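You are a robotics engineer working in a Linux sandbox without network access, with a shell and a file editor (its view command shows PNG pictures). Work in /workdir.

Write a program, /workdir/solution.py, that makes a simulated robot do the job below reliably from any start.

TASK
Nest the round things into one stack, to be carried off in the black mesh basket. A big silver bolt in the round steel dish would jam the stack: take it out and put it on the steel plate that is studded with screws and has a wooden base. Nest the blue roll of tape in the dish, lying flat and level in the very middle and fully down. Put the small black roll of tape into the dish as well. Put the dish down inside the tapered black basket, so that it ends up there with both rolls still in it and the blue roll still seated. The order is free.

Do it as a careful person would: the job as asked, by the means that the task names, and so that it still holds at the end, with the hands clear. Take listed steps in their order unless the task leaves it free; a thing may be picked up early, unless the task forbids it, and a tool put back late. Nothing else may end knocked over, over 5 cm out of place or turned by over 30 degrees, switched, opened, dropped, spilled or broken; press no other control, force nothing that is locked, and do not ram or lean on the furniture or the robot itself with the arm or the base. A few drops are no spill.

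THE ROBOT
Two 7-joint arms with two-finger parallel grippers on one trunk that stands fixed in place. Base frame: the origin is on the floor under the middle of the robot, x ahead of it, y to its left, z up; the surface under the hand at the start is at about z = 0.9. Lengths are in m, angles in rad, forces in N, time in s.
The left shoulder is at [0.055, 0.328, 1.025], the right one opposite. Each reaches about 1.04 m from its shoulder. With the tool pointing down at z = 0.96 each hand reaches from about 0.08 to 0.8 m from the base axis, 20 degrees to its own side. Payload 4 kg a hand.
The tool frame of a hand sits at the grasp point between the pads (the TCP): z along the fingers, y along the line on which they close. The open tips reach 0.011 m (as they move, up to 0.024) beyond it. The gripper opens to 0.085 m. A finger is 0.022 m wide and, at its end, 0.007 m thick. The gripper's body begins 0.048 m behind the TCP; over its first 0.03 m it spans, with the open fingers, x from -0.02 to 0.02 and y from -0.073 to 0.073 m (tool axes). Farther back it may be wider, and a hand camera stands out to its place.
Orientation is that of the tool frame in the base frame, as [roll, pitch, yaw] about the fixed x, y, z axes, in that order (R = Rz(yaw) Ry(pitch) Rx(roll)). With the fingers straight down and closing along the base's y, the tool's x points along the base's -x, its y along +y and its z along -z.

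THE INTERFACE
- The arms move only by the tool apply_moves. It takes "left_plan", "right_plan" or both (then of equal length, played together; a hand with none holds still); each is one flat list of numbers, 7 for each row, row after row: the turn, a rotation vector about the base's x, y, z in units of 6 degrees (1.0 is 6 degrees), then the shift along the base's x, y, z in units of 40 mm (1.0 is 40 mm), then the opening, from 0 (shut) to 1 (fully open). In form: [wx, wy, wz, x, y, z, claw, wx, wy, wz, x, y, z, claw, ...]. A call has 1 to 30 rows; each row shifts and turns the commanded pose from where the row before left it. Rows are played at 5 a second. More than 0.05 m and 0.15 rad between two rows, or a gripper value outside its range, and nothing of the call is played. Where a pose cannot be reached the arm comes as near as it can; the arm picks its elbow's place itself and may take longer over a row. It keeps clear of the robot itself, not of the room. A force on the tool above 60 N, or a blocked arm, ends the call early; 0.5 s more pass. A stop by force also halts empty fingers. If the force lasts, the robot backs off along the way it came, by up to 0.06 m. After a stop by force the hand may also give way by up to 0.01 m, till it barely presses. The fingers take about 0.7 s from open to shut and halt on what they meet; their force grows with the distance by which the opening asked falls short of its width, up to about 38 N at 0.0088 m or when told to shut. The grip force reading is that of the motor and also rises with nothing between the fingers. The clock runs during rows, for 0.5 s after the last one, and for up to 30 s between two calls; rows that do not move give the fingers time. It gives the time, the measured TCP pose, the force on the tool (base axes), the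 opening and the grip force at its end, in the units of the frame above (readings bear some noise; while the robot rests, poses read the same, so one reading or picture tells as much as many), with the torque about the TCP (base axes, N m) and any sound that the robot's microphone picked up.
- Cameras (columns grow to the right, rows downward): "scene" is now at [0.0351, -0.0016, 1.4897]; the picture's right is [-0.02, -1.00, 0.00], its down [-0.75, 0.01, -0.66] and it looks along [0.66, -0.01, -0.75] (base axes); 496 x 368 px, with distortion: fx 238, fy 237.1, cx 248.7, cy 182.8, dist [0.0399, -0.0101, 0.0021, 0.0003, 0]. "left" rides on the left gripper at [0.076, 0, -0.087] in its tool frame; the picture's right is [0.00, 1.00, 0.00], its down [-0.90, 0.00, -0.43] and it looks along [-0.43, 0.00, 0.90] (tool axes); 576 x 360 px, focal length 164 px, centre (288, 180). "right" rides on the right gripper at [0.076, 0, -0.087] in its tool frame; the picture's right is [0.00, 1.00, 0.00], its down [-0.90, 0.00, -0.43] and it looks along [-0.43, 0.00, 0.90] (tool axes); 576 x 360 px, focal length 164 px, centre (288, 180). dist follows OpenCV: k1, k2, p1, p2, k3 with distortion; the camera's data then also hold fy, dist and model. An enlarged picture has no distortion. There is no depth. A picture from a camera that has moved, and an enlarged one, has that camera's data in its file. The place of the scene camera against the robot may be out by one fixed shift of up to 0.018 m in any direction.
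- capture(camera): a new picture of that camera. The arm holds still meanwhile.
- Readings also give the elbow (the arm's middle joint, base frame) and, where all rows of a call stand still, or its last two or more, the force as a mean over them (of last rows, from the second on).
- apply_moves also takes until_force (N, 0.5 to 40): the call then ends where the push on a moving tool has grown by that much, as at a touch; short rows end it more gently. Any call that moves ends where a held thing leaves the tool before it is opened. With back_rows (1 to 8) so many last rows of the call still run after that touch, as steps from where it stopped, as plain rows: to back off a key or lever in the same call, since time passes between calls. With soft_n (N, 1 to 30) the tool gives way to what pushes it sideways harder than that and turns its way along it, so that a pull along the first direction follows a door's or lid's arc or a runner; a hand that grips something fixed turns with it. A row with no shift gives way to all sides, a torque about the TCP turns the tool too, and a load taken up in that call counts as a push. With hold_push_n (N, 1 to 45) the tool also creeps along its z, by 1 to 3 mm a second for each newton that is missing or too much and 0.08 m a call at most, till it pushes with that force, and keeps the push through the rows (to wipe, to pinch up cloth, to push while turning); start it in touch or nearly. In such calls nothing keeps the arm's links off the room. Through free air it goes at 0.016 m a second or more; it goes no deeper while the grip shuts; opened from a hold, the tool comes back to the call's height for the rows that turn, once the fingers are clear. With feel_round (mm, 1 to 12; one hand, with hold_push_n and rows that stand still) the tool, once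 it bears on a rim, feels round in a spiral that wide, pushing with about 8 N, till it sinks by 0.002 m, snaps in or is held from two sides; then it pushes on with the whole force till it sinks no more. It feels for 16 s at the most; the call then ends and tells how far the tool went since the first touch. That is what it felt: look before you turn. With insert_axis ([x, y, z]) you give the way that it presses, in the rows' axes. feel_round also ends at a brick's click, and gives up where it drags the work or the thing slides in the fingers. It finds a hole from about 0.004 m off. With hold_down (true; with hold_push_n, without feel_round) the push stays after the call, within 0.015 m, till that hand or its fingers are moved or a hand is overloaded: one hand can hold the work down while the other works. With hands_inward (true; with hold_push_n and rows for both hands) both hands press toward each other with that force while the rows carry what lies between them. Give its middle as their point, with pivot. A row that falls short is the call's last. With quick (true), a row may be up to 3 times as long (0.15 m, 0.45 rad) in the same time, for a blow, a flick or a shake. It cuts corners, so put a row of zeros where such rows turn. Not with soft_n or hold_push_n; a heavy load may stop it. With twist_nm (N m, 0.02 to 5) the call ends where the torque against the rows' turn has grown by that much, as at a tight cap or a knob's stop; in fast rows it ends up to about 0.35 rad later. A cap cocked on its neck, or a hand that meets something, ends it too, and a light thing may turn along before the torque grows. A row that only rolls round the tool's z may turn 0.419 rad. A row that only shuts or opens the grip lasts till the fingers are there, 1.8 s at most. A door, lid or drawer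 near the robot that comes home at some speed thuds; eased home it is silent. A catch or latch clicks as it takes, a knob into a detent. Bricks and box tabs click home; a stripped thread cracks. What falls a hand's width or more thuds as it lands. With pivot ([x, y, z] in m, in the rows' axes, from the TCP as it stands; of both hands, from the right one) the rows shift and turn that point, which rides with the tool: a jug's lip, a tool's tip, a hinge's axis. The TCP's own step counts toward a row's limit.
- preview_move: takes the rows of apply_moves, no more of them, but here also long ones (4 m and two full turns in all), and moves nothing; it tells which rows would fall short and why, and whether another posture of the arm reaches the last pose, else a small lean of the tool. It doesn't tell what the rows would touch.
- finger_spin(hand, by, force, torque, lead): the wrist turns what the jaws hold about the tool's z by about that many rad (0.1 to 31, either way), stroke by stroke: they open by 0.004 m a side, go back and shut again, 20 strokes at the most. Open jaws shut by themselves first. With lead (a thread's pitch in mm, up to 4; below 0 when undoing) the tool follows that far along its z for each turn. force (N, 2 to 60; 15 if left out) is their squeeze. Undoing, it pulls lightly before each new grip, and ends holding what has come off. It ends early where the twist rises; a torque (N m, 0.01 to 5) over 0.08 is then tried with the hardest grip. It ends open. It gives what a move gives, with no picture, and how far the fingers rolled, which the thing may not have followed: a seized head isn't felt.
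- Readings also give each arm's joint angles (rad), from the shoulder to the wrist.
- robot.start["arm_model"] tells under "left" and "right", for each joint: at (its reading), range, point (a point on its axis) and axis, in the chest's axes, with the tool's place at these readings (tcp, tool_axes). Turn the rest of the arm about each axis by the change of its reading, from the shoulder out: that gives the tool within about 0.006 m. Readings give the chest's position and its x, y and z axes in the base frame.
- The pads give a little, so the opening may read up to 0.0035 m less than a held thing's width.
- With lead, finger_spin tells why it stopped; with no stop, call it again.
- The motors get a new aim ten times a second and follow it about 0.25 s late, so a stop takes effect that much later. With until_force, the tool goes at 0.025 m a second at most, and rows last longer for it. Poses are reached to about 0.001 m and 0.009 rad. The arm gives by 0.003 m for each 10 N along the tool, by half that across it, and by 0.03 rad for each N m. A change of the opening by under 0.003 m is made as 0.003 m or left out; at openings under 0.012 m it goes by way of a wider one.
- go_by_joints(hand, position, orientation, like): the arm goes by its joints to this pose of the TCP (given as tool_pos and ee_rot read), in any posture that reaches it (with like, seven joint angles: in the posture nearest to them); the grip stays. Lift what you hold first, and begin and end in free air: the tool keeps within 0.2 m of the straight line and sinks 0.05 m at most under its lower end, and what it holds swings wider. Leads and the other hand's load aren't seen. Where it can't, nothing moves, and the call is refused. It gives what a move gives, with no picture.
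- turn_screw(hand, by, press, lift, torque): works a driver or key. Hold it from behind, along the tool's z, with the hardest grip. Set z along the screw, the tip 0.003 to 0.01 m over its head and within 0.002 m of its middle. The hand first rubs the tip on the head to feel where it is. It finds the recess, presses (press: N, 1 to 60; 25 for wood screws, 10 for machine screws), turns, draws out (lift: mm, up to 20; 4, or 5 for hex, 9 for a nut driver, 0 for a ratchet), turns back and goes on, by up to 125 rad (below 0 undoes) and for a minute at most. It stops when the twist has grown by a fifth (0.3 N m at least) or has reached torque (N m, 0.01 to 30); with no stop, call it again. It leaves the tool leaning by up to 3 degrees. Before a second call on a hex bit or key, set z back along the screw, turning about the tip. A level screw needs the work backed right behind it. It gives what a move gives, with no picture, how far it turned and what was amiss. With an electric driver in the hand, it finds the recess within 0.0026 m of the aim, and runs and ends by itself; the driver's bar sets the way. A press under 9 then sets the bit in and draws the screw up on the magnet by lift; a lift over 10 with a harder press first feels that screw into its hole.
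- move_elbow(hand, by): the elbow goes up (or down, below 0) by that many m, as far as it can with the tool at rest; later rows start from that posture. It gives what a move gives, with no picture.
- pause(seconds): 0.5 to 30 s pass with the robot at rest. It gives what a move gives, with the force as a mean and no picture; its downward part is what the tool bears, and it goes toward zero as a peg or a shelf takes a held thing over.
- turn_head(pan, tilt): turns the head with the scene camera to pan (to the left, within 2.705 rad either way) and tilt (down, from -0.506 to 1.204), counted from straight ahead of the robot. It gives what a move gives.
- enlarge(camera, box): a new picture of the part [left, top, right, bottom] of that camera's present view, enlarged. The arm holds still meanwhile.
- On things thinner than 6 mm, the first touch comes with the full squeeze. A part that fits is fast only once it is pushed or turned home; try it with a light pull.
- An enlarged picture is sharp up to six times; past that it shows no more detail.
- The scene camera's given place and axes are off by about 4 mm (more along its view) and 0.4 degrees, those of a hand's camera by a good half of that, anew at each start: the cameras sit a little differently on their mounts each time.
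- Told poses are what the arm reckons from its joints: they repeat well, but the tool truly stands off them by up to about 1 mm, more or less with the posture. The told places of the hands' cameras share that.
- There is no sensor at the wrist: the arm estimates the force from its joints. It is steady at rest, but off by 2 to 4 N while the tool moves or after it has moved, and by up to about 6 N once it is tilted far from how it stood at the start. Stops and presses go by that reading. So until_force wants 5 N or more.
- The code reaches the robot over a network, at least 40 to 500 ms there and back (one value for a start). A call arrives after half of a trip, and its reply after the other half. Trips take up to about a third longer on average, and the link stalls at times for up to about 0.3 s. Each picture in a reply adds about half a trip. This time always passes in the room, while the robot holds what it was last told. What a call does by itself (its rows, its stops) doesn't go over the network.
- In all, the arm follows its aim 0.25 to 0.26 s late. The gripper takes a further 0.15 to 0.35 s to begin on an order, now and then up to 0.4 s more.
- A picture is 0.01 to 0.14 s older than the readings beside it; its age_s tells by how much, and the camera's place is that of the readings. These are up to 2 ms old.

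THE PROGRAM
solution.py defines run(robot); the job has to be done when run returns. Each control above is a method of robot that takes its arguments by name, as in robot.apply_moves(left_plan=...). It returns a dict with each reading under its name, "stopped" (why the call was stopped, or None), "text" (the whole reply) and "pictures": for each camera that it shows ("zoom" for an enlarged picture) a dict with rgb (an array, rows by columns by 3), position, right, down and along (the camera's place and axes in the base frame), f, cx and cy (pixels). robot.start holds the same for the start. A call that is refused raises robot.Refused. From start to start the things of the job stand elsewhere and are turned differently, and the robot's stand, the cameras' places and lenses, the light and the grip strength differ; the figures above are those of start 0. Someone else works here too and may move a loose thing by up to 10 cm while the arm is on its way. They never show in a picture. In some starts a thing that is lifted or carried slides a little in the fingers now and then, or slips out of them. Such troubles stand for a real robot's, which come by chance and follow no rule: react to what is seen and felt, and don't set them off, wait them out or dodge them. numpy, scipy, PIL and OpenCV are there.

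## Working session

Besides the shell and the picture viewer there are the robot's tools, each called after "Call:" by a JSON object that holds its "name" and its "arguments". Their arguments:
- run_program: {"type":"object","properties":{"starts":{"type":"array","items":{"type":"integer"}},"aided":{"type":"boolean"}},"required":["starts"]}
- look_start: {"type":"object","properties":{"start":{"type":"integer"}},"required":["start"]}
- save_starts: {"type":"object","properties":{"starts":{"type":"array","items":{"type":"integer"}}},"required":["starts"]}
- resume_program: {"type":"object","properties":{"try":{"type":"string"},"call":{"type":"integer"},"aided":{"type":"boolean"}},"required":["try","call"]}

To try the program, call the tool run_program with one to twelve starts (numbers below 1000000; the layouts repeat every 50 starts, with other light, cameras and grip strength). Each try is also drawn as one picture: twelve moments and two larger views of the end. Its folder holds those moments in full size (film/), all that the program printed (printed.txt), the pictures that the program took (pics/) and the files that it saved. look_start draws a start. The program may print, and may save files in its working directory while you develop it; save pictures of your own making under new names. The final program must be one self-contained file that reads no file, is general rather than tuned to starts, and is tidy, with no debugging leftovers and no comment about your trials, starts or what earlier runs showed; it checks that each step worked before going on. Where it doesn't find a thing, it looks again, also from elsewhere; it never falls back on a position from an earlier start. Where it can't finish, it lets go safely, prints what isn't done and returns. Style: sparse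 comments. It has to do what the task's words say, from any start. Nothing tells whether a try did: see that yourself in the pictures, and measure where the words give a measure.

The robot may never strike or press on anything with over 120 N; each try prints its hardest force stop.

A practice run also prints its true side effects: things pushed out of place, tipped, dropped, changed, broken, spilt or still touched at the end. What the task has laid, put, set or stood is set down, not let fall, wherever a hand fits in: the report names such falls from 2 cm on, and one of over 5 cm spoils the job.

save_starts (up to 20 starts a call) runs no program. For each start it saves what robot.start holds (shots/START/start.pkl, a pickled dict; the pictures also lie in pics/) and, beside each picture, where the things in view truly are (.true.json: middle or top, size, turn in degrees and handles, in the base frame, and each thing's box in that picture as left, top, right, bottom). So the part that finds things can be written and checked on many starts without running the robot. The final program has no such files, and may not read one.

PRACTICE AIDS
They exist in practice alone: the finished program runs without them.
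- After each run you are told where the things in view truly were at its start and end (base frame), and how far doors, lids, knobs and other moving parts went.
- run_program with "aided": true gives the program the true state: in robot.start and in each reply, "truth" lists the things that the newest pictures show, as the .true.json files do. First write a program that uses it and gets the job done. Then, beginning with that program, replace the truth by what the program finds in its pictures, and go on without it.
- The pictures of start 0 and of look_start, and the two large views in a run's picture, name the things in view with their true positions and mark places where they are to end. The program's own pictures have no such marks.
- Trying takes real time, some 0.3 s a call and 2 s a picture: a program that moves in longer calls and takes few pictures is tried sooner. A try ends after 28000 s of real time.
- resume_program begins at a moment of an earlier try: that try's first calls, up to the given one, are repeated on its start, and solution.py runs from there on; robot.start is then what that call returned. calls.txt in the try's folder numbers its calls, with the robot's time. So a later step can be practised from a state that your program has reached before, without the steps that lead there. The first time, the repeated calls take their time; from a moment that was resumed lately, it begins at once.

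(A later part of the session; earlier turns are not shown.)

Call:
{"name": "run_program", "arguments": {"starts": [1003,2011,3018,4021,5026,6032,7037,8009]}}

```text
start 1003: the program ran to its end; ended at 445 s after 201 calls; force stops 0; side effects: none; picture: runs/031_start1003/film.png
truly, at the start (base frame, m): ten millimetre bolt middle [0.63, 0.09, 0.923], turned 90.0 degrees; steel test plate middle [0.287, 0.099, 0.916], turned 83.0 degrees; masking tape middle [0.822, 0.303, 0.912], turned -85.0 degrees; steel parts dish middle [0.63, 0.09, 0.921], turned 90.0 degrees; insulating tape middle [0.835, 0.078, 0.909], turned 15.0 degrees; waste paper basket middle [0.616, -0.271, 1.045], turned -99.0 degrees; gauge spindle middle [0.34, 0.409, 0.937], turned to 0.0 degrees (shut 0.0, open 122.0); red peak hand middle [0.334, 0.402, 0.932], turned to 0.0 degrees (shut 0.0, open 124.0); torque gauge middle [0.34, 0.41, 0.915], turned 90.0 degrees; purple case lid middle [0.333, -0.278, 0.909], turned to 190.6 degrees (shut 0.0, open 191.0); extension bar middle [0.273, -0.195, 0.932], turned -90.0 degrees; back cover screw middle [0.272, -0.502, 0.941], turned 90.0 degrees; ribbed cross-head bit middle [0.38, -0.161, 0.925], turned 90.0 degrees; screwdriver set case middle [0.335, -0.176, 0.919], turned 90.0 degrees; seven millimetre socket middle [0.298, -0.167, 0.923], turned 79.0 degrees; hex socket screw middle [0.32, 0.14, 0.928], turned 83.0 degrees
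truly, at the end (base frame, m): ten millimetre bolt middle [0.284, 0.093, 0.939], turned 79.0 degrees; steel test plate middle [0.287, 0.099, 0.916], turned 83.0 degrees; masking tape middle [0.61, -0.28, 0.93], turned 73.0 degrees; steel parts dish middle [0.61, -0.28, 0.925], turned -39.0 degrees; insulating tape middle [0.61, -0.28, 0.927], turned -35.0 degrees; waste paper basket middle [0.616, -0.28, 1.045], turned -98.0 degrees; gauge spindle middle [0.34, 0.409, 0.937], turned to 0.0 degrees (shut 0.0, open 122.0); red peak hand middle [0.334, 0.402, 0.932], turned to 0.0 degrees (shut 0.0, open 124.0); sheared bolt head middle [0.47, 0.515, 0.905], turned 105.0 degrees; hex bit middle [0.426, -0.139, 0.925], turned 90.0 degrees; torque gauge middle [0.34, 0.41, 0.915], turned 90.0 degrees; socket adaptor middle [0.426, -0.117, 0.925], turned 90.0 degrees; star bit middle [0.403, -0.128, 0.925], turned 90.0 degrees; ribbed cross-head bit middle [0.38, -0.161, 0.925], turned 90.0 degrees; ten millimetre nut middle [0.55, 0.515, 0.904], turned 90.0 degrees; purple case lid middle [0.333, -0.278, 0.909], turned to 190.6 degrees (shut 0.0, open 191.0)
truly, parts that move: gauge spindle turns from 0 (shut) to 122 (open) degrees: 0 at the start, 0 to 0 on the way, 0 at the end; red peak hand turns from 0 (shut) to 124 (open) degrees: 0 at the start, 0 to 0 on the way, 0 at the end; purple case lid turns from 0 (shut) to 191 (open) degrees: 190.6 at the start, 190.6 to 190.6 on the way, 190.6 at the end; clear bit cover turns from 0 (shut) to 200 (open) degrees: 200 at the start, 200 to 200 on the way, 200 at the end; ratchet collar turns from -24 (shut) to 24 (open) degrees: -0 at the start, -0 to -0 on the way, -0 at the end; magnetic bit holder turns from 0 (shut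) to 360 (open) degrees: -0 at the start, -0 to -0 on the way, -0 at the end
Setback: the left arm was stopped: stopped in row 11 (left hand): the held thing left the tool; the commanded pose is now the measured one
Setback: the right arm was stopped: stopped in row 3 (right hand): the held thing left the tool; the commanded pose is now the measured one
Setback: the right arm was stopped: stopped in row 13 (right hand): the held thing left the tool; the commanded pose is now the measured one
Setback: the left arm was stopped: stopped in row 5 (left hand): the held thing left the tool; the commanded pose is now the measured one
Done.

start 2011: the program ran to its end; ended at 366 s after 170 calls; force stops 0; side effects: none; picture: runs/031_start2011/film.png
truly, at the start (base frame, m): ten millimetre bolt middle [0.63, 0.14, 0.923], turned 90.0 degrees; steel test plate middle [0.438, 0.253, 0.916], turned 85.0 degrees; masking tape middle [0.816, 0.234, 0.912], turned 162.0 degrees; steel parts dish middle [0.63, 0.14, 0.921], turned 90.0 degrees; insulating tape middle [0.835, 0.096, 0.909], turned -83.0 degrees; waste paper basket middle [0.633, -0.102, 1.045], turned -175.0 degrees; big hex bolt middle [0.418, 0.315, 0.928], turned 85.0 degrees; gauge spindle middle [0.34, 0.459, 0.937], turned to 0.0 degrees (shut 0.0, open 122.0); red peak hand middle [0.334, 0.452, 0.932], turned to 0.0 degrees (shut 0.0, open 124.0); slotted screw middle [0.464, 0.235, 0.928], turned 85.0 degrees; back cover screw middle [0.272, -0.452, 0.941], turned 90.0 degrees; purple case lid middle [0.333, -0.228, 0.909], turned to 190.6 degrees (shut 0.0, open 191.0); torque gauge middle [0.34, 0.46, 0.915], turned 90.0 degrees; ribbed cross-head screw middle [0.462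, 0.206, 0.928], turned 85.0 degrees; box cover plate middle [0.3, -0.5, 0.941], turned 90.0 degrees; cross-head screw middle [0.459, 0.176, 0.928], turned 85.0 degrees
truly, at the end (base frame, m): ten millimetre bolt middle [0.439, 0.252, 0.939], turned 86.0 degrees; steel test plate middle [0.438, 0.253, 0.916], turned 85.0 degrees; masking tape middle [0.625, -0.11, 0.93], turned 0.0 degrees; steel parts dish middle [0.625, -0.11, 0.925], turned -34.0 degrees; insulating tape middle [0.626, -0.109, 0.927], turned -107.0 degrees; waste paper basket middle [0.632, -0.106, 1.045], turned -174.0 degrees; box cover plate middle [0.3, -0.5, 0.941], turned 90.0 degrees; gauge spindle middle [0.34, 0.459, 0.937], turned to 0.0 degrees (shut 0.0, open 122.0); red peak hand middle [0.334, 0.452, 0.932], turned to 0.0 degrees (shut 0.0, open 124.0); die-cast box middle [0.3, -0.5, 0.92], turned 90.0 degrees; torque gauge middle [0.34, 0.46, 0.915], turned 90.0 degrees; sheared bolt head middle [0.47, 0.565, 0.905], turned 105.0 degrees; ten millimetre nut middle [0.55, 0.565, 0.904], turned 90.0 degrees; big hex bolt middle [0.418, 0.315, 0.928], turned 85.0 degrees; ten millimetre washer middle [0.58, 0.615, 0.901], turned 115.0 degrees; lid middle [0.23, -0.82, 1.053], turned 110.0 degrees
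truly, parts that move: gauge spindle turns from 0 (shut) to 122 (open) degrees: 0 at the start, 0 to 0 on the way, 0 at the end; red peak hand turns from 0 (shut) to 124 (open) degrees: 0 at the start, 0 to 0 on the way, 0 at the end; purple case lid turns from 0 (shut) to 191 (open) degrees: 190.6 at the start, 190.6 to 190.6 on the way, 190.6 at the end; shaft clip slides from 0 (shut) to 2 (open) mm: -0 at the start, -0 to -0 on the way, -0 at the end; clear bit cover turns from 0 (shut) to 200 (open) degrees: 200 at the start, 200 to 200 on the way, 200 at the end
Done.

start 3018: the program ran to its end; ended at 395 s after 173 calls; force stops 0; side effects: none; picture: runs/031_start3018/film.png
truly, at the start (base frame, m): ten millimetre bolt middle [0.63, 0.09, 0.923], turned 90.0 degrees; steel test plate middle [0.292, 0.065, 0.916], turned -68.0 degrees; masking tape middle [0.853, 0.21, 0.912], turned 11.0 degrees; steel parts dish middle [0.63, 0.09, 0.921], turned 90.0 degrees; insulating tape middle [0.868, -0.031, 0.909], turned -38.0 degrees; waste paper basket middle [0.644, -0.174, 1.045], turned 9.0 degrees; gauge spindle middle [0.34, 0.409, 0.937], turned to 0.0 degrees (shut 0.0, open 122.0); red peak hand middle [0.334, 0.402, 0.932], turned to 0.0 degrees (shut 0.0, open 124.0); torque gauge middle [0.34, 0.41, 0.915], turned 90.0 degrees; purple case lid middle [0.333, -0.278, 0.909], turned to 190.6 degrees (shut 0.0, open 191.0); extension bar middle [0.273, -0.195, 0.932], turned -90.0 degrees; back cover screw middle [0.272, -0.502, 0.941], turned 90.0 degrees; ribbed cross-head bit middle [0.38, -0.161, 0.925], turned 90.0 degrees; screwdriver set case middle [0.335, -0.176, 0.919], turned 90.0 degrees; seven millimetre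 socket middle [0.298, -0.167, 0.923], turned 79.0 degrees; cross-head bit middle [0.357, -0.139, 0.925], turned 90.0 degrees
truly, at the end (base frame, m): ten millimetre bolt middle [0.295, 0.059, 0.939], turned 109.0 degrees; steel test plate middle [0.292, 0.065, 0.916], turned -67.0 degrees; masking tape middle [0.652, -0.278, 0.93], turned -83.0 degrees; steel parts dish middle [0.652, -0.277, 0.925], turned -27.0 degrees; insulating tape middle [0.652, -0.279, 0.927], turned -69.0 degrees; waste paper basket middle [0.655, -0.275, 1.045], turned 9.0 degrees; front cover screw middle [0.328, -0.598, 0.941], turned 90.0 degrees; box cover plate middle [0.3, -0.55, 0.941], turned 90.0 degrees; die-cast box middle [0.3, -0.55, 0.92], turned 90.0 degrees; gauge spindle middle [0.34, 0.409, 0.937], turned to 0.0 degrees (shut 0.0, open 122.0); red peak hand middle [0.334, 0.402, 0.932], turned to 0.0 degrees (shut 0.0, open 124.0); sheared bolt head middle [0.47, 0.515, 0.905], turned 105.0 degrees; torque gauge middle [0.34, 0.41, 0.915], turned 90.0 degrees; ten millimetre nut middle [0.55, 0.515, 0.904], turned 90.0 degrees; ten millimetre washer middle [0.58, 0.565, 0.901], turned 115.0 degrees; ratchet screwdriver middle [0.173, -0.369, 0.916], turned -3.0 degrees
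truly, parts that move: gauge spindle turns from 0 (shut) to 122 (open) degrees: 0 at the start, 0 to 0 on the way, 0 at the end; red peak hand turns from 0 (shut) to 124 (open) degrees: 0 at the start, 0 to 0 on the way, 0 at the end; purple case lid turns from 0 (shut) to 191 (open) degrees: 190.6 at the start, 190.6 to 190.6 on the way, 190.6 at the end; clear bit cover turns from 0 (shut) to 200 (open) degrees: 200 at the start, 200 to 200 on the way, 200 at the end; ratchet collar turns from -24 (shut) to 24 (open) degrees: -0 at the start, -0 to -0 on the way, -0 at the end; magnetic bit holder turns from 0 (shut) to 360 (open) degrees: -0 at the start, -0 to -0 on the way, -0 at the end
Done.

start 4021: the program ran to its end; ended at 386 s after 155 calls; force stops 0; side effects: none; picture: runs/031_start4021/film.png
truly, at the start (base frame, m): ten millimetre bolt middle [0.63, 0.14, 0.923], turned 90.0 degrees; steel test plate middle [0.266, 0.232, 0.916], turned -26.0 degrees; masking tape middle [0.822, 0.381, 0.912], turned -140.0 degrees; steel parts dish middle [0.63, 0.14, 0.921], turned 90.0 degrees; insulating tape middle [0.868, 0.006, 0.909], turned -31.0 degrees; waste paper basket middle [0.635, -0.254, 1.045], turned 160.0 degrees; big hex bolt middle [0.331, 0.229, 0.928], turned -26.0 degrees; gauge spindle middle [0.34, 0.459, 0.937], turned to 0.0 degrees (shut 0.0, open 122.0); red peak hand middle [0.334, 0.452, 0.932], turned to 0.0 degrees (shut 0.0, open 124.0); middle hex bolt middle [0.277, 0.255, 0.928], turned -26.0 degrees; back cover screw middle [0.272, -0.452, 0.941], turned 90.0 degrees; purple case lid middle [0.333, -0.228, 0.909], turned to 190.6 degrees (shut 0.0, open 191.0); torque gauge middle [0.34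, 0.46, 0.915], turned 90.0 degrees; small hex bolt middle [0.223, 0.282, 0.927], turned -26.0 degrees; box cover plate middle [0.3, -0.5, 0.941], turned 90.0 degrees; hex socket screw middle [0.294, 0.187, 0.928], turned -26.0 degrees
truly, at the end (base frame, m): ten millimetre bolt middle [0.271, 0.23, 0.939], turned 151.0 degrees; steel test plate middle [0.266, 0.232, 0.916], turned -26.0 degrees; masking tape middle [0.632, -0.265, 0.93], turned 116.0 degrees; steel parts dish middle [0.631, -0.264, 0.925], turned -26.0 degrees; insulating tape middle [0.633, -0.264, 0.927], turned -51.0 degrees; waste paper basket middle [0.633, -0.262, 1.045], turned 160.0 degrees; box cover plate middle [0.3, -0.5, 0.941], turned 90.0 degrees; gauge spindle middle [0.34, 0.459, 0.937], turned to 0.0 degrees (shut 0.0, open 122.0); red peak hand middle [0.334, 0.452, 0.932], turned to 0.0 degrees (shut 0.0, open 124.0); die-cast box middle [0.3, -0.5, 0.92], turned 90.0 degrees; torque gauge middle [0.34, 0.46, 0.915], turned 90.0 degrees; sheared bolt head middle [0.47, 0.565, 0.905], turned 105.0 degrees; ten millimetre nut middle [0.55, 0.565, 0.904], turned 90.0 degrees; lid middle [0.23, -0.82, 1.053], turned 110.0 degrees; ten millimetre washer middle [0.58, 0.615, 0.901], turned 115.0 degrees; yellow rag middle [0.47, -0.76, 0.903], its own corners [[0.615, -0.865, 0.902], [0.58, -0.628, 0.904], [0.327, -0.657, 0.901], [0.359, -0.901, 0.903]], 95% lying open
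truly, parts that move: gauge spindle turns from 0 (shut) to 122 (open) degrees: 0 at the start, 0 to 0 on the way, 0 at the end; red peak hand turns from 0 (shut) to 124 (open) degrees: 0 at the start, 0 to 0 on the way, 0 at the end; purple case lid turns from 0 (shut) to 191 (open) degrees: 190.6 at the start, 190.6 to 190.6 on the way, 190.6 at the end; shaft clip slides from 0 (shut) to 2 (open) mm: -0 at the start, -0 to -0 on the way, -0 at the end; clear bit cover turns from 0 (shut) to 200 (open) degrees: 200 at the start, 200 to 200 on the way, 200 at the end; ratchet collar turns from -24 (shut) to 24 (open) degrees: -0 at the start, -0 to -0 on the way, -0 at the end; magnetic bit holder turns from 0 (shut) to 360 (open) degrees: -0 at the start, -0 to -0 on the way, -0 at the end
Done.

start 5026: the program ran to its end; ended at 410 s after 189 calls; force stops 0; side effects: none; picture: runs/031_start5026/film.png
truly, at the start (base frame, m): ten millimetre bolt middle [0.63, 0.09, 0.923], turned 90.0 degrees; steel test plate middle [0.238, 0.202, 0.916], turned 169.0 degrees; masking tape middle [0.846, 0.388, 0.912], turned -7.0 degrees; steel parts dish middle [0.63, 0.09, 0.921], turned 90.0 degrees; insulating tape middle [0.845, 0.158, 0.909], turned 149.0 degrees; waste paper basket middle [0.633, -0.274, 1.045], turned -3.0 degrees; gauge spindle middle [0.34, 0.409, 0.937], turned to 0.0 degrees (shut 0.0, open 122.0); red peak hand middle [0.334, 0.402, 0.932], turned to 0.0 degrees (shut 0.0, open 124.0); torque gauge middle [0.34, 0.41, 0.915], turned 90.0 degrees; purple case lid middle [0.333, -0.278, 0.909], turned to 190.6 degrees (shut 0.0, open 191.0); cross-head screw middle [0.317, 0.215, 0.928], turned 169.0 degrees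; ribbed cross-head screw middle [0.288, 0.221, 0.928], turned 169.0 degrees; slotted screw middle [0.258, 0.227, 0.928], turned 169.0 degrees; extension bar middle [0.273, -0.195, 0.932], turned -90.0 degrees; star screw middle [0.229, 0.232, 0.928], turned 169.0 degrees; back cover screw middle [0.272, -0.502, 0.941], turned 90.0 degrees
truly, at the end (base frame, m): ten millimetre bolt middle [0.244, 0.202, 0.939], turned 165.0 degrees; steel test plate middle [0.238, 0.202, 0.916], turned 169.0 degrees; masking tape middle [0.627, -0.284, 0.93], turned -132.0 degrees; steel parts dish middle [0.628, -0.283, 0.925], turned -26.0 degrees; insulating tape middle [0.629, -0.284, 0.927], turned 87.0 degrees; waste paper basket middle [0.632, -0.279, 1.045], turned -4.0 degrees; front cover screw middle [0.328, -0.598, 0.941], turned 90.0 degrees; box cover plate middle [0.3, -0.55, 0.941], turned 90.0 degrees; die-cast box middle [0.3, -0.55, 0.92], turned 90.0 degrees; gauge spindle middle [0.34, 0.409, 0.937], turned to 0.0 degrees (shut 0.0, open 122.0); red peak hand middle [0.334, 0.402, 0.932], turned to 0.0 degrees (shut 0.0, open 124.0); sheared bolt head middle [0.47, 0.515, 0.905], turned 105.0 degrees; torque gauge middle [0.34, 0.41, 0.915], turned 90.0 degrees; ten millimetre nut middle [0.55, 0.515, 0.904], turned 90.0 degrees; ten millimetre washer middle [0.58, 0.565, 0.901], turned 115.0 degrees; ratchet screwdriver middle [0.173, -0.369, 0.916], turned -3.0 degrees
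truly, parts that move: gauge spindle turns from 0 (shut) to 122 (open) degrees: 0 at the start, 0 to 0 on the way, 0 at the end; red peak hand turns from 0 (shut) to 124 (open) degrees: 0 at the start, 0 to 0 on the way, 0 at the end; purple case lid turns from 0 (shut) to 191 (open) degrees: 190.6 at the start, 190.6 to 190.6 on the way, 190.6 at the end; clear bit cover turns from 0 (shut) to 200 (open) degrees: 200 at the start, 200 to 200 on the way, 200 at the end; ratchet collar turns from -24 (shut) to 24 (open) degrees: -0 at the start, -0 to -0 on the way, -0 at the end; magnetic bit holder turns from 0 (shut) to 360 (open) degrees: -0 at the start, -0 to -0 on the way, -0 at the end
Setback: the right arm was stopped: stopped in row 11 (right hand): the held thing left the tool; the commanded pose is now the measured one
Setback: the right arm was stopped: stopped in row 8 (right hand): the held thing left the tool; the commanded pose is now the measured one
Done.

start 6032: the program ran to its end; ended at 414 s after 157 calls; force stops 0; side effects: none; picture: runs/031_start6032/film.png
truly, at the start (base frame, m): ten millimetre bolt middle [0.68, 0.09, 0.923], turned 90.0 degrees; steel test plate middle [0.445, 0.201, 0.916], turned -113.0 degrees; masking tape middle [0.831, 0.123, 0.912], turned -9.0 degrees; steel parts dish middle [0.68, 0.09, 0.921], turned 90.0 degrees; insulating tape middle [0.906, 0.003, 0.909], turned -92.0 degrees; waste paper basket middle [0.693, -0.24, 1.045], turned 5.0 degrees; gauge spindle middle [0.39, 0.409, 0.937], turned to 0.0 degrees (shut 0.0, open 122.0); red peak hand middle [0.384, 0.402, 0.932], turned to 0.0 degrees (shut 0.0, open 124.0); torque gauge middle [0.39, 0.41, 0.915], turned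 90.0 degrees; purple case lid middle [0.383, -0.278, 0.909], turned to 190.6 degrees (shut 0.0, open 191.0); star screw middle [0.413, 0.198, 0.928], turned -113.0 degrees; extension bar middle [0.323, -0.195, 0.932], turned -90.0 degrees; back cover screw middle [0.322, -0.502, 0.941], turned 90.0 degrees; ratchet collar middle [0.227, -0.308, 0.917], turned to -0.0 degrees (shut -24.0, open 24.0); hex socket screw middle [0.402, 0.171, 0.928], turned -113.0 degrees; ratchet screwdriver middle [0.223, -0.369, 0.916], turned -3.0 degrees
truly, at the end (base frame, m): ten millimetre bolt middle [0.447, 0.204, 0.939], turned -116.0 degrees; steel test plate middle [0.445, 0.201, 0.916], turned -113.0 degrees; masking tape middle [0.686, -0.25, 0.93], turned -99.0 degrees; steel parts dish middle [0.686, -0.249, 0.925], turned -27.0 degrees; insulating tape middle [0.686, -0.25, 0.927], turned -126.0 degrees; waste paper basket middle [0.691, -0.246, 1.045], turned 5.0 degrees; box cover plate middle [0.35, -0.55, 0.941], turned 90.0 degrees; front cover screw middle [0.378, -0.598, 0.941], turned 90.0 degrees; die-cast box middle [0.35, -0.55, 0.92], turned 90.0 degrees; gauge spindle middle [0.39, 0.409, 0.937], turned to 0.0 degrees (shut 0.0, open 122.0); red peak hand middle [0.384, 0.402, 0.932], turned to 0.0 degrees (shut 0.0, open 124.0); torque gauge middle [0.39, 0.41, 0.915], turned 90.0 degrees; sheared bolt head middle [0.52, 0.515, 0.905], turned 105.0 degrees; ratchet screwdriver middle [0.223, -0.369, 0.916], turned -3.0 degrees; ten millimetre nut middle [0.6, 0.515, 0.904], turned 90.0 degrees; cross-head screw middle [0.449, 0.281, 0.928], turned -113.0 degrees
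truly, parts that move: gauge spindle turns from 0 (shut) to 122 (open) degrees: 0 at the start, 0 to 0 on the way, 0 at the end; red peak hand turns from 0 (shut) to 124 (open) degrees: 0 at the start, 0 to 0 on the way, 0 at the end; purple case lid turns from 0 (shut) to 191 (open) degrees: 190.6 at the start, 190.6 to 190.6 on the way, 190.6 at the end; ratchet collar turns from -24 (shut) to 24 (open) degrees: -0 at the start, -0 to -0 on the way, -0 at the end; magnetic bit holder turns from 0 (shut) to 360 (open) degrees: -0 at the start, -0 to -0 on the way, -0 at the end; clear bit cover turns from 0 (shut) to 200 (open) degrees: 200 at the start, 200 to 200 on the way, 200 at the end
Done.

start 7037: the program ran to its end; ended at 547 s after 226 calls; force stops 0; side effects: none; picture: runs/031_start7037/film.png
truly, at the start (base frame, m): ten millimetre bolt middle [0.68, 0.04, 0.923], turned 90.0 degrees; steel test plate middle [0.348, 0.058, 0.916], turned 106.0 degrees; masking tape middle [0.812, 0.234, 0.912], turned 68.0 degrees; steel parts dish middle [0.68, 0.04, 0.921], turned 90.0 degrees; insulating tape middle [0.908, -0.023, 0.909], turned -148.0 degrees; waste paper basket middle [0.648, -0.304, 1.045], turned 2.0 degrees; gauge spindle middle [0.39, 0.359, 0.937], turned to 0.0 degrees (shut 0.0, open 122.0); red peak hand middle [0.384, 0.352, 0.932], turned to 0.0 degrees (shut 0.0, open 124.0); torque gauge middle [0.39, 0.36, 0.915], turned 90.0 degrees; purple case lid middle [0.383, -0.328, 0.909], turned to 190.6 degrees (shut 0.0, open 191.0); extension bar middle [0.323, -0.245, 0.932], turned -90.0 degrees; seven millimetre socket middle [0.348, -0.217, 0.923], turned 79.0 degrees; six millimetre socket middle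 [0.322, -0.217, 0.923], turned 92.0 degrees; screwdriver set case middle [0.385, -0.226, 0.919], turned 90.0 degrees; eight millimetre socket middle [0.348, -0.201, 0.923], turned 116.0 degrees; five millimetre socket middle [0.296, -0.217, 0.923], turned 105.0 degrees
truly, at the end (base frame, m): ten millimetre bolt middle [0.349, 0.049, 0.938], turned 106.0 degrees; steel test plate middle [0.348, 0.058, 0.916], turned 106.0 degrees; masking tape middle [0.64, -0.3, 0.93], turned 85.0 degrees; steel parts dish middle [0.64, -0.301, 0.925], turned 136.0 degrees; insulating tape middle [0.641, -0.301, 0.927], turned 175.0 degrees; waste paper basket middle [0.646, -0.3, 1.045], turned 1.0 degrees; box cover plate middle [0.35, -0.6, 0.941], turned 90.0 degrees; front cover screw middle [0.378, -0.648, 0.941], turned 90.0 degrees; die-cast box middle [0.35, -0.6, 0.92], turned 90.0 degrees; gauge spindle middle [0.39, 0.359, 0.937], turned to 0.0 degrees (shut 0.0, open 122.0); red peak hand middle [0.384, 0.352, 0.932], turned to 0.0 degrees (shut 0.0, open 124.0); sheared bolt head middle [0.52, 0.465, 0.905], turned 105.0 degrees; torque gauge middle [0.39, 0.36, 0.915], turned 90.0 degrees; ratchet screwdriver middle [0.223, -0.419, 0.916], turned -3.0 degrees; purple case lid middle [0.383, -0.328, 0.909], turned to 190.6 degrees (shut 0.0, open 191.0); ratchet collar middle [0.227, -0.358, 0.917], turned to -0.0 degrees (shut -24.0, open 24.0)
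truly, parts that move: gauge spindle turns from 0 (shut) to 122 (open) degrees: 0 at the start, 0 to 0 on the way, 0 at the end; red peak hand turns from 0 (shut) to 124 (open) degrees: 0 at the start, 0 to 0 on the way, 0 at the end; purple case lid turns from 0 (shut) to 191 (open) degrees: 190.6 at the start, 190.6 to 190.6 on the way, 190.6 at the end; magnetic bit holder turns from 0 (shut) to 360 (open) degrees: -0 at the start, -0 to -0 on the way, -0 at the end; ratchet collar turns from -24 (shut) to 24 (open) degrees: -0 at the start, -0 to -0 on the way, -0 at the end; clear bit cover turns from 0 (shut) to 200 (open) degrees: 200 at the start, 200 to 200 on the way, 200 at the end
Setback: the left arm was stopped: stopped in row 13 (left hand): the held thing left the tool; the commanded pose is now the measured one
Setback: the right arm was stopped: stopped in row 6 (right hand): the held thing left the tool; the commanded pose is now the measured one
Setback: the right arm was stopped: stopped in row 9 (right hand): the held thing left the tool; the commanded pose is now the measured one
Setback: the right arm was stopped: stopped in row 9 (right hand): the held thing left the tool; the commanded pose is now the measured one
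Done.

start 8009: the program ran to its end; ended at 464 s after 192 calls; force stops 0; side effects: none; picture: runs/031_start8009/film.png
truly, at the start (base frame, m): ten millimetre bolt middle [0.63, 0.09, 0.923], turned 90.0 degrees; steel test plate middle [0.249, 0.096, 0.916], turned 156.0 degrees; masking tape middle [0.704, 0.356, 0.912], turned 3.0 degrees; steel parts dish middle [0.63, 0.09, 0.921], turned 90.0 degrees; insulating tape middle [0.85, -0.033, 0.909], turned 156.0 degrees; waste paper basket middle [0.63, -0.2, 1.045], turned 90.0 degrees; gauge spindle middle [0.34, 0.409, 0.937], turned to 0.0 degrees (shut 0.0, open 122.0); red peak hand middle [0.334, 0.402, 0.932], turned to 0.0 degrees (shut 0.0, open 124.0); torque gauge middle [0.34, 0.41, 0.915], turned 90.0 degrees; purple case lid middle [0.333, -0.278, 0.909], turned to 190.6 degrees (shut 0.0, open 191.0); extension bar middle [0.273, -0.195, 0.932], turned -90.0 degrees; back cover screw middle [0.272, -0.502, 0.941], turned 90.0 degrees; ribbed cross-head bit middle [0.38, -0.161, 0.925], turned 90.0 degrees; screwdriver set case middle [0.335, -0.176, 0.919], turned 90.0 degrees; seven millimetre socket middle [0.298, -0.167, 0.923], turned 79.0 degrees; cross-head bit middle [0.357, -0.139, 0.925], turned 90.0 degrees
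truly, at the end (base frame, m): ten millimetre bolt middle [0.255, 0.094, 0.939], turned 152.0 degrees; steel test plate middle [0.249, 0.096, 0.916], turned 156.0 degrees; masking tape middle [0.61, -0.26, 0.93], turned -87.0 degrees; steel parts dish middle [0.61, -0.26, 0.925], turned -26.0 degrees; insulating tape middle [0.61, -0.26, 0.927], turned 163.0 degrees; waste paper basket middle [0.612, -0.258, 1.045], turned 92.0 degrees; box cover plate middle [0.3, -0.55, 0.941], turned 90.0 degrees; die-cast box middle [0.3, -0.55, 0.92], turned 90.0 degrees; gauge spindle middle [0.34, 0.409, 0.937], turned to 0.0 degrees (shut 0.0, open 122.0); red peak hand middle [0.334, 0.402, 0.932], turned to 0.0 degrees (shut 0.0, open 124.0); sheared bolt head middle [0.47, 0.515, 0.905], turned 105.0 degrees; torque gauge middle [0.34, 0.41, 0.915], turned 90.0 degrees; ten millimetre nut middle [0.55, 0.515, 0.904], turned 90.0 degrees; ten millimetre washer middle [0.58, 0.565, 0.901], turned 115.0 degrees; ratchet screwdriver middle [0.173, -0.369, 0.916], turned -3.0 degrees; purple case lid middle [0.333, -0.278, 0.909], turned to 190.6 degrees (shut 0.0, open 191.0)
truly, parts that move: gauge spindle turns from 0 (shut) to 122 (open) degrees: 0 at the start, 0 to 0 on the way, 0 at the end; red peak hand turns from 0 (shut) to 124 (open) degrees: 0 at the start, 0 to 0 on the way, 0 at the end; purple case lid turns from 0 (shut) to 191 (open) degrees: 190.6 at the start, 190.6 to 190.6 on the way, 190.6 at the end; clear bit cover turns from 0 (shut) to 200 (open) degrees: 200 at the start, 200 to 200 on the way, 200 at the end; ratchet collar turns from -24 (shut) to 24 (open) degrees: -0 at the start, -0 to -0 on the way, -0 at the end; magnetic bit holder turns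 from 0 (shut) to 360 (open) degrees: -0 at the start, -0 to -0 on the way, -0 at the end
Done.
```

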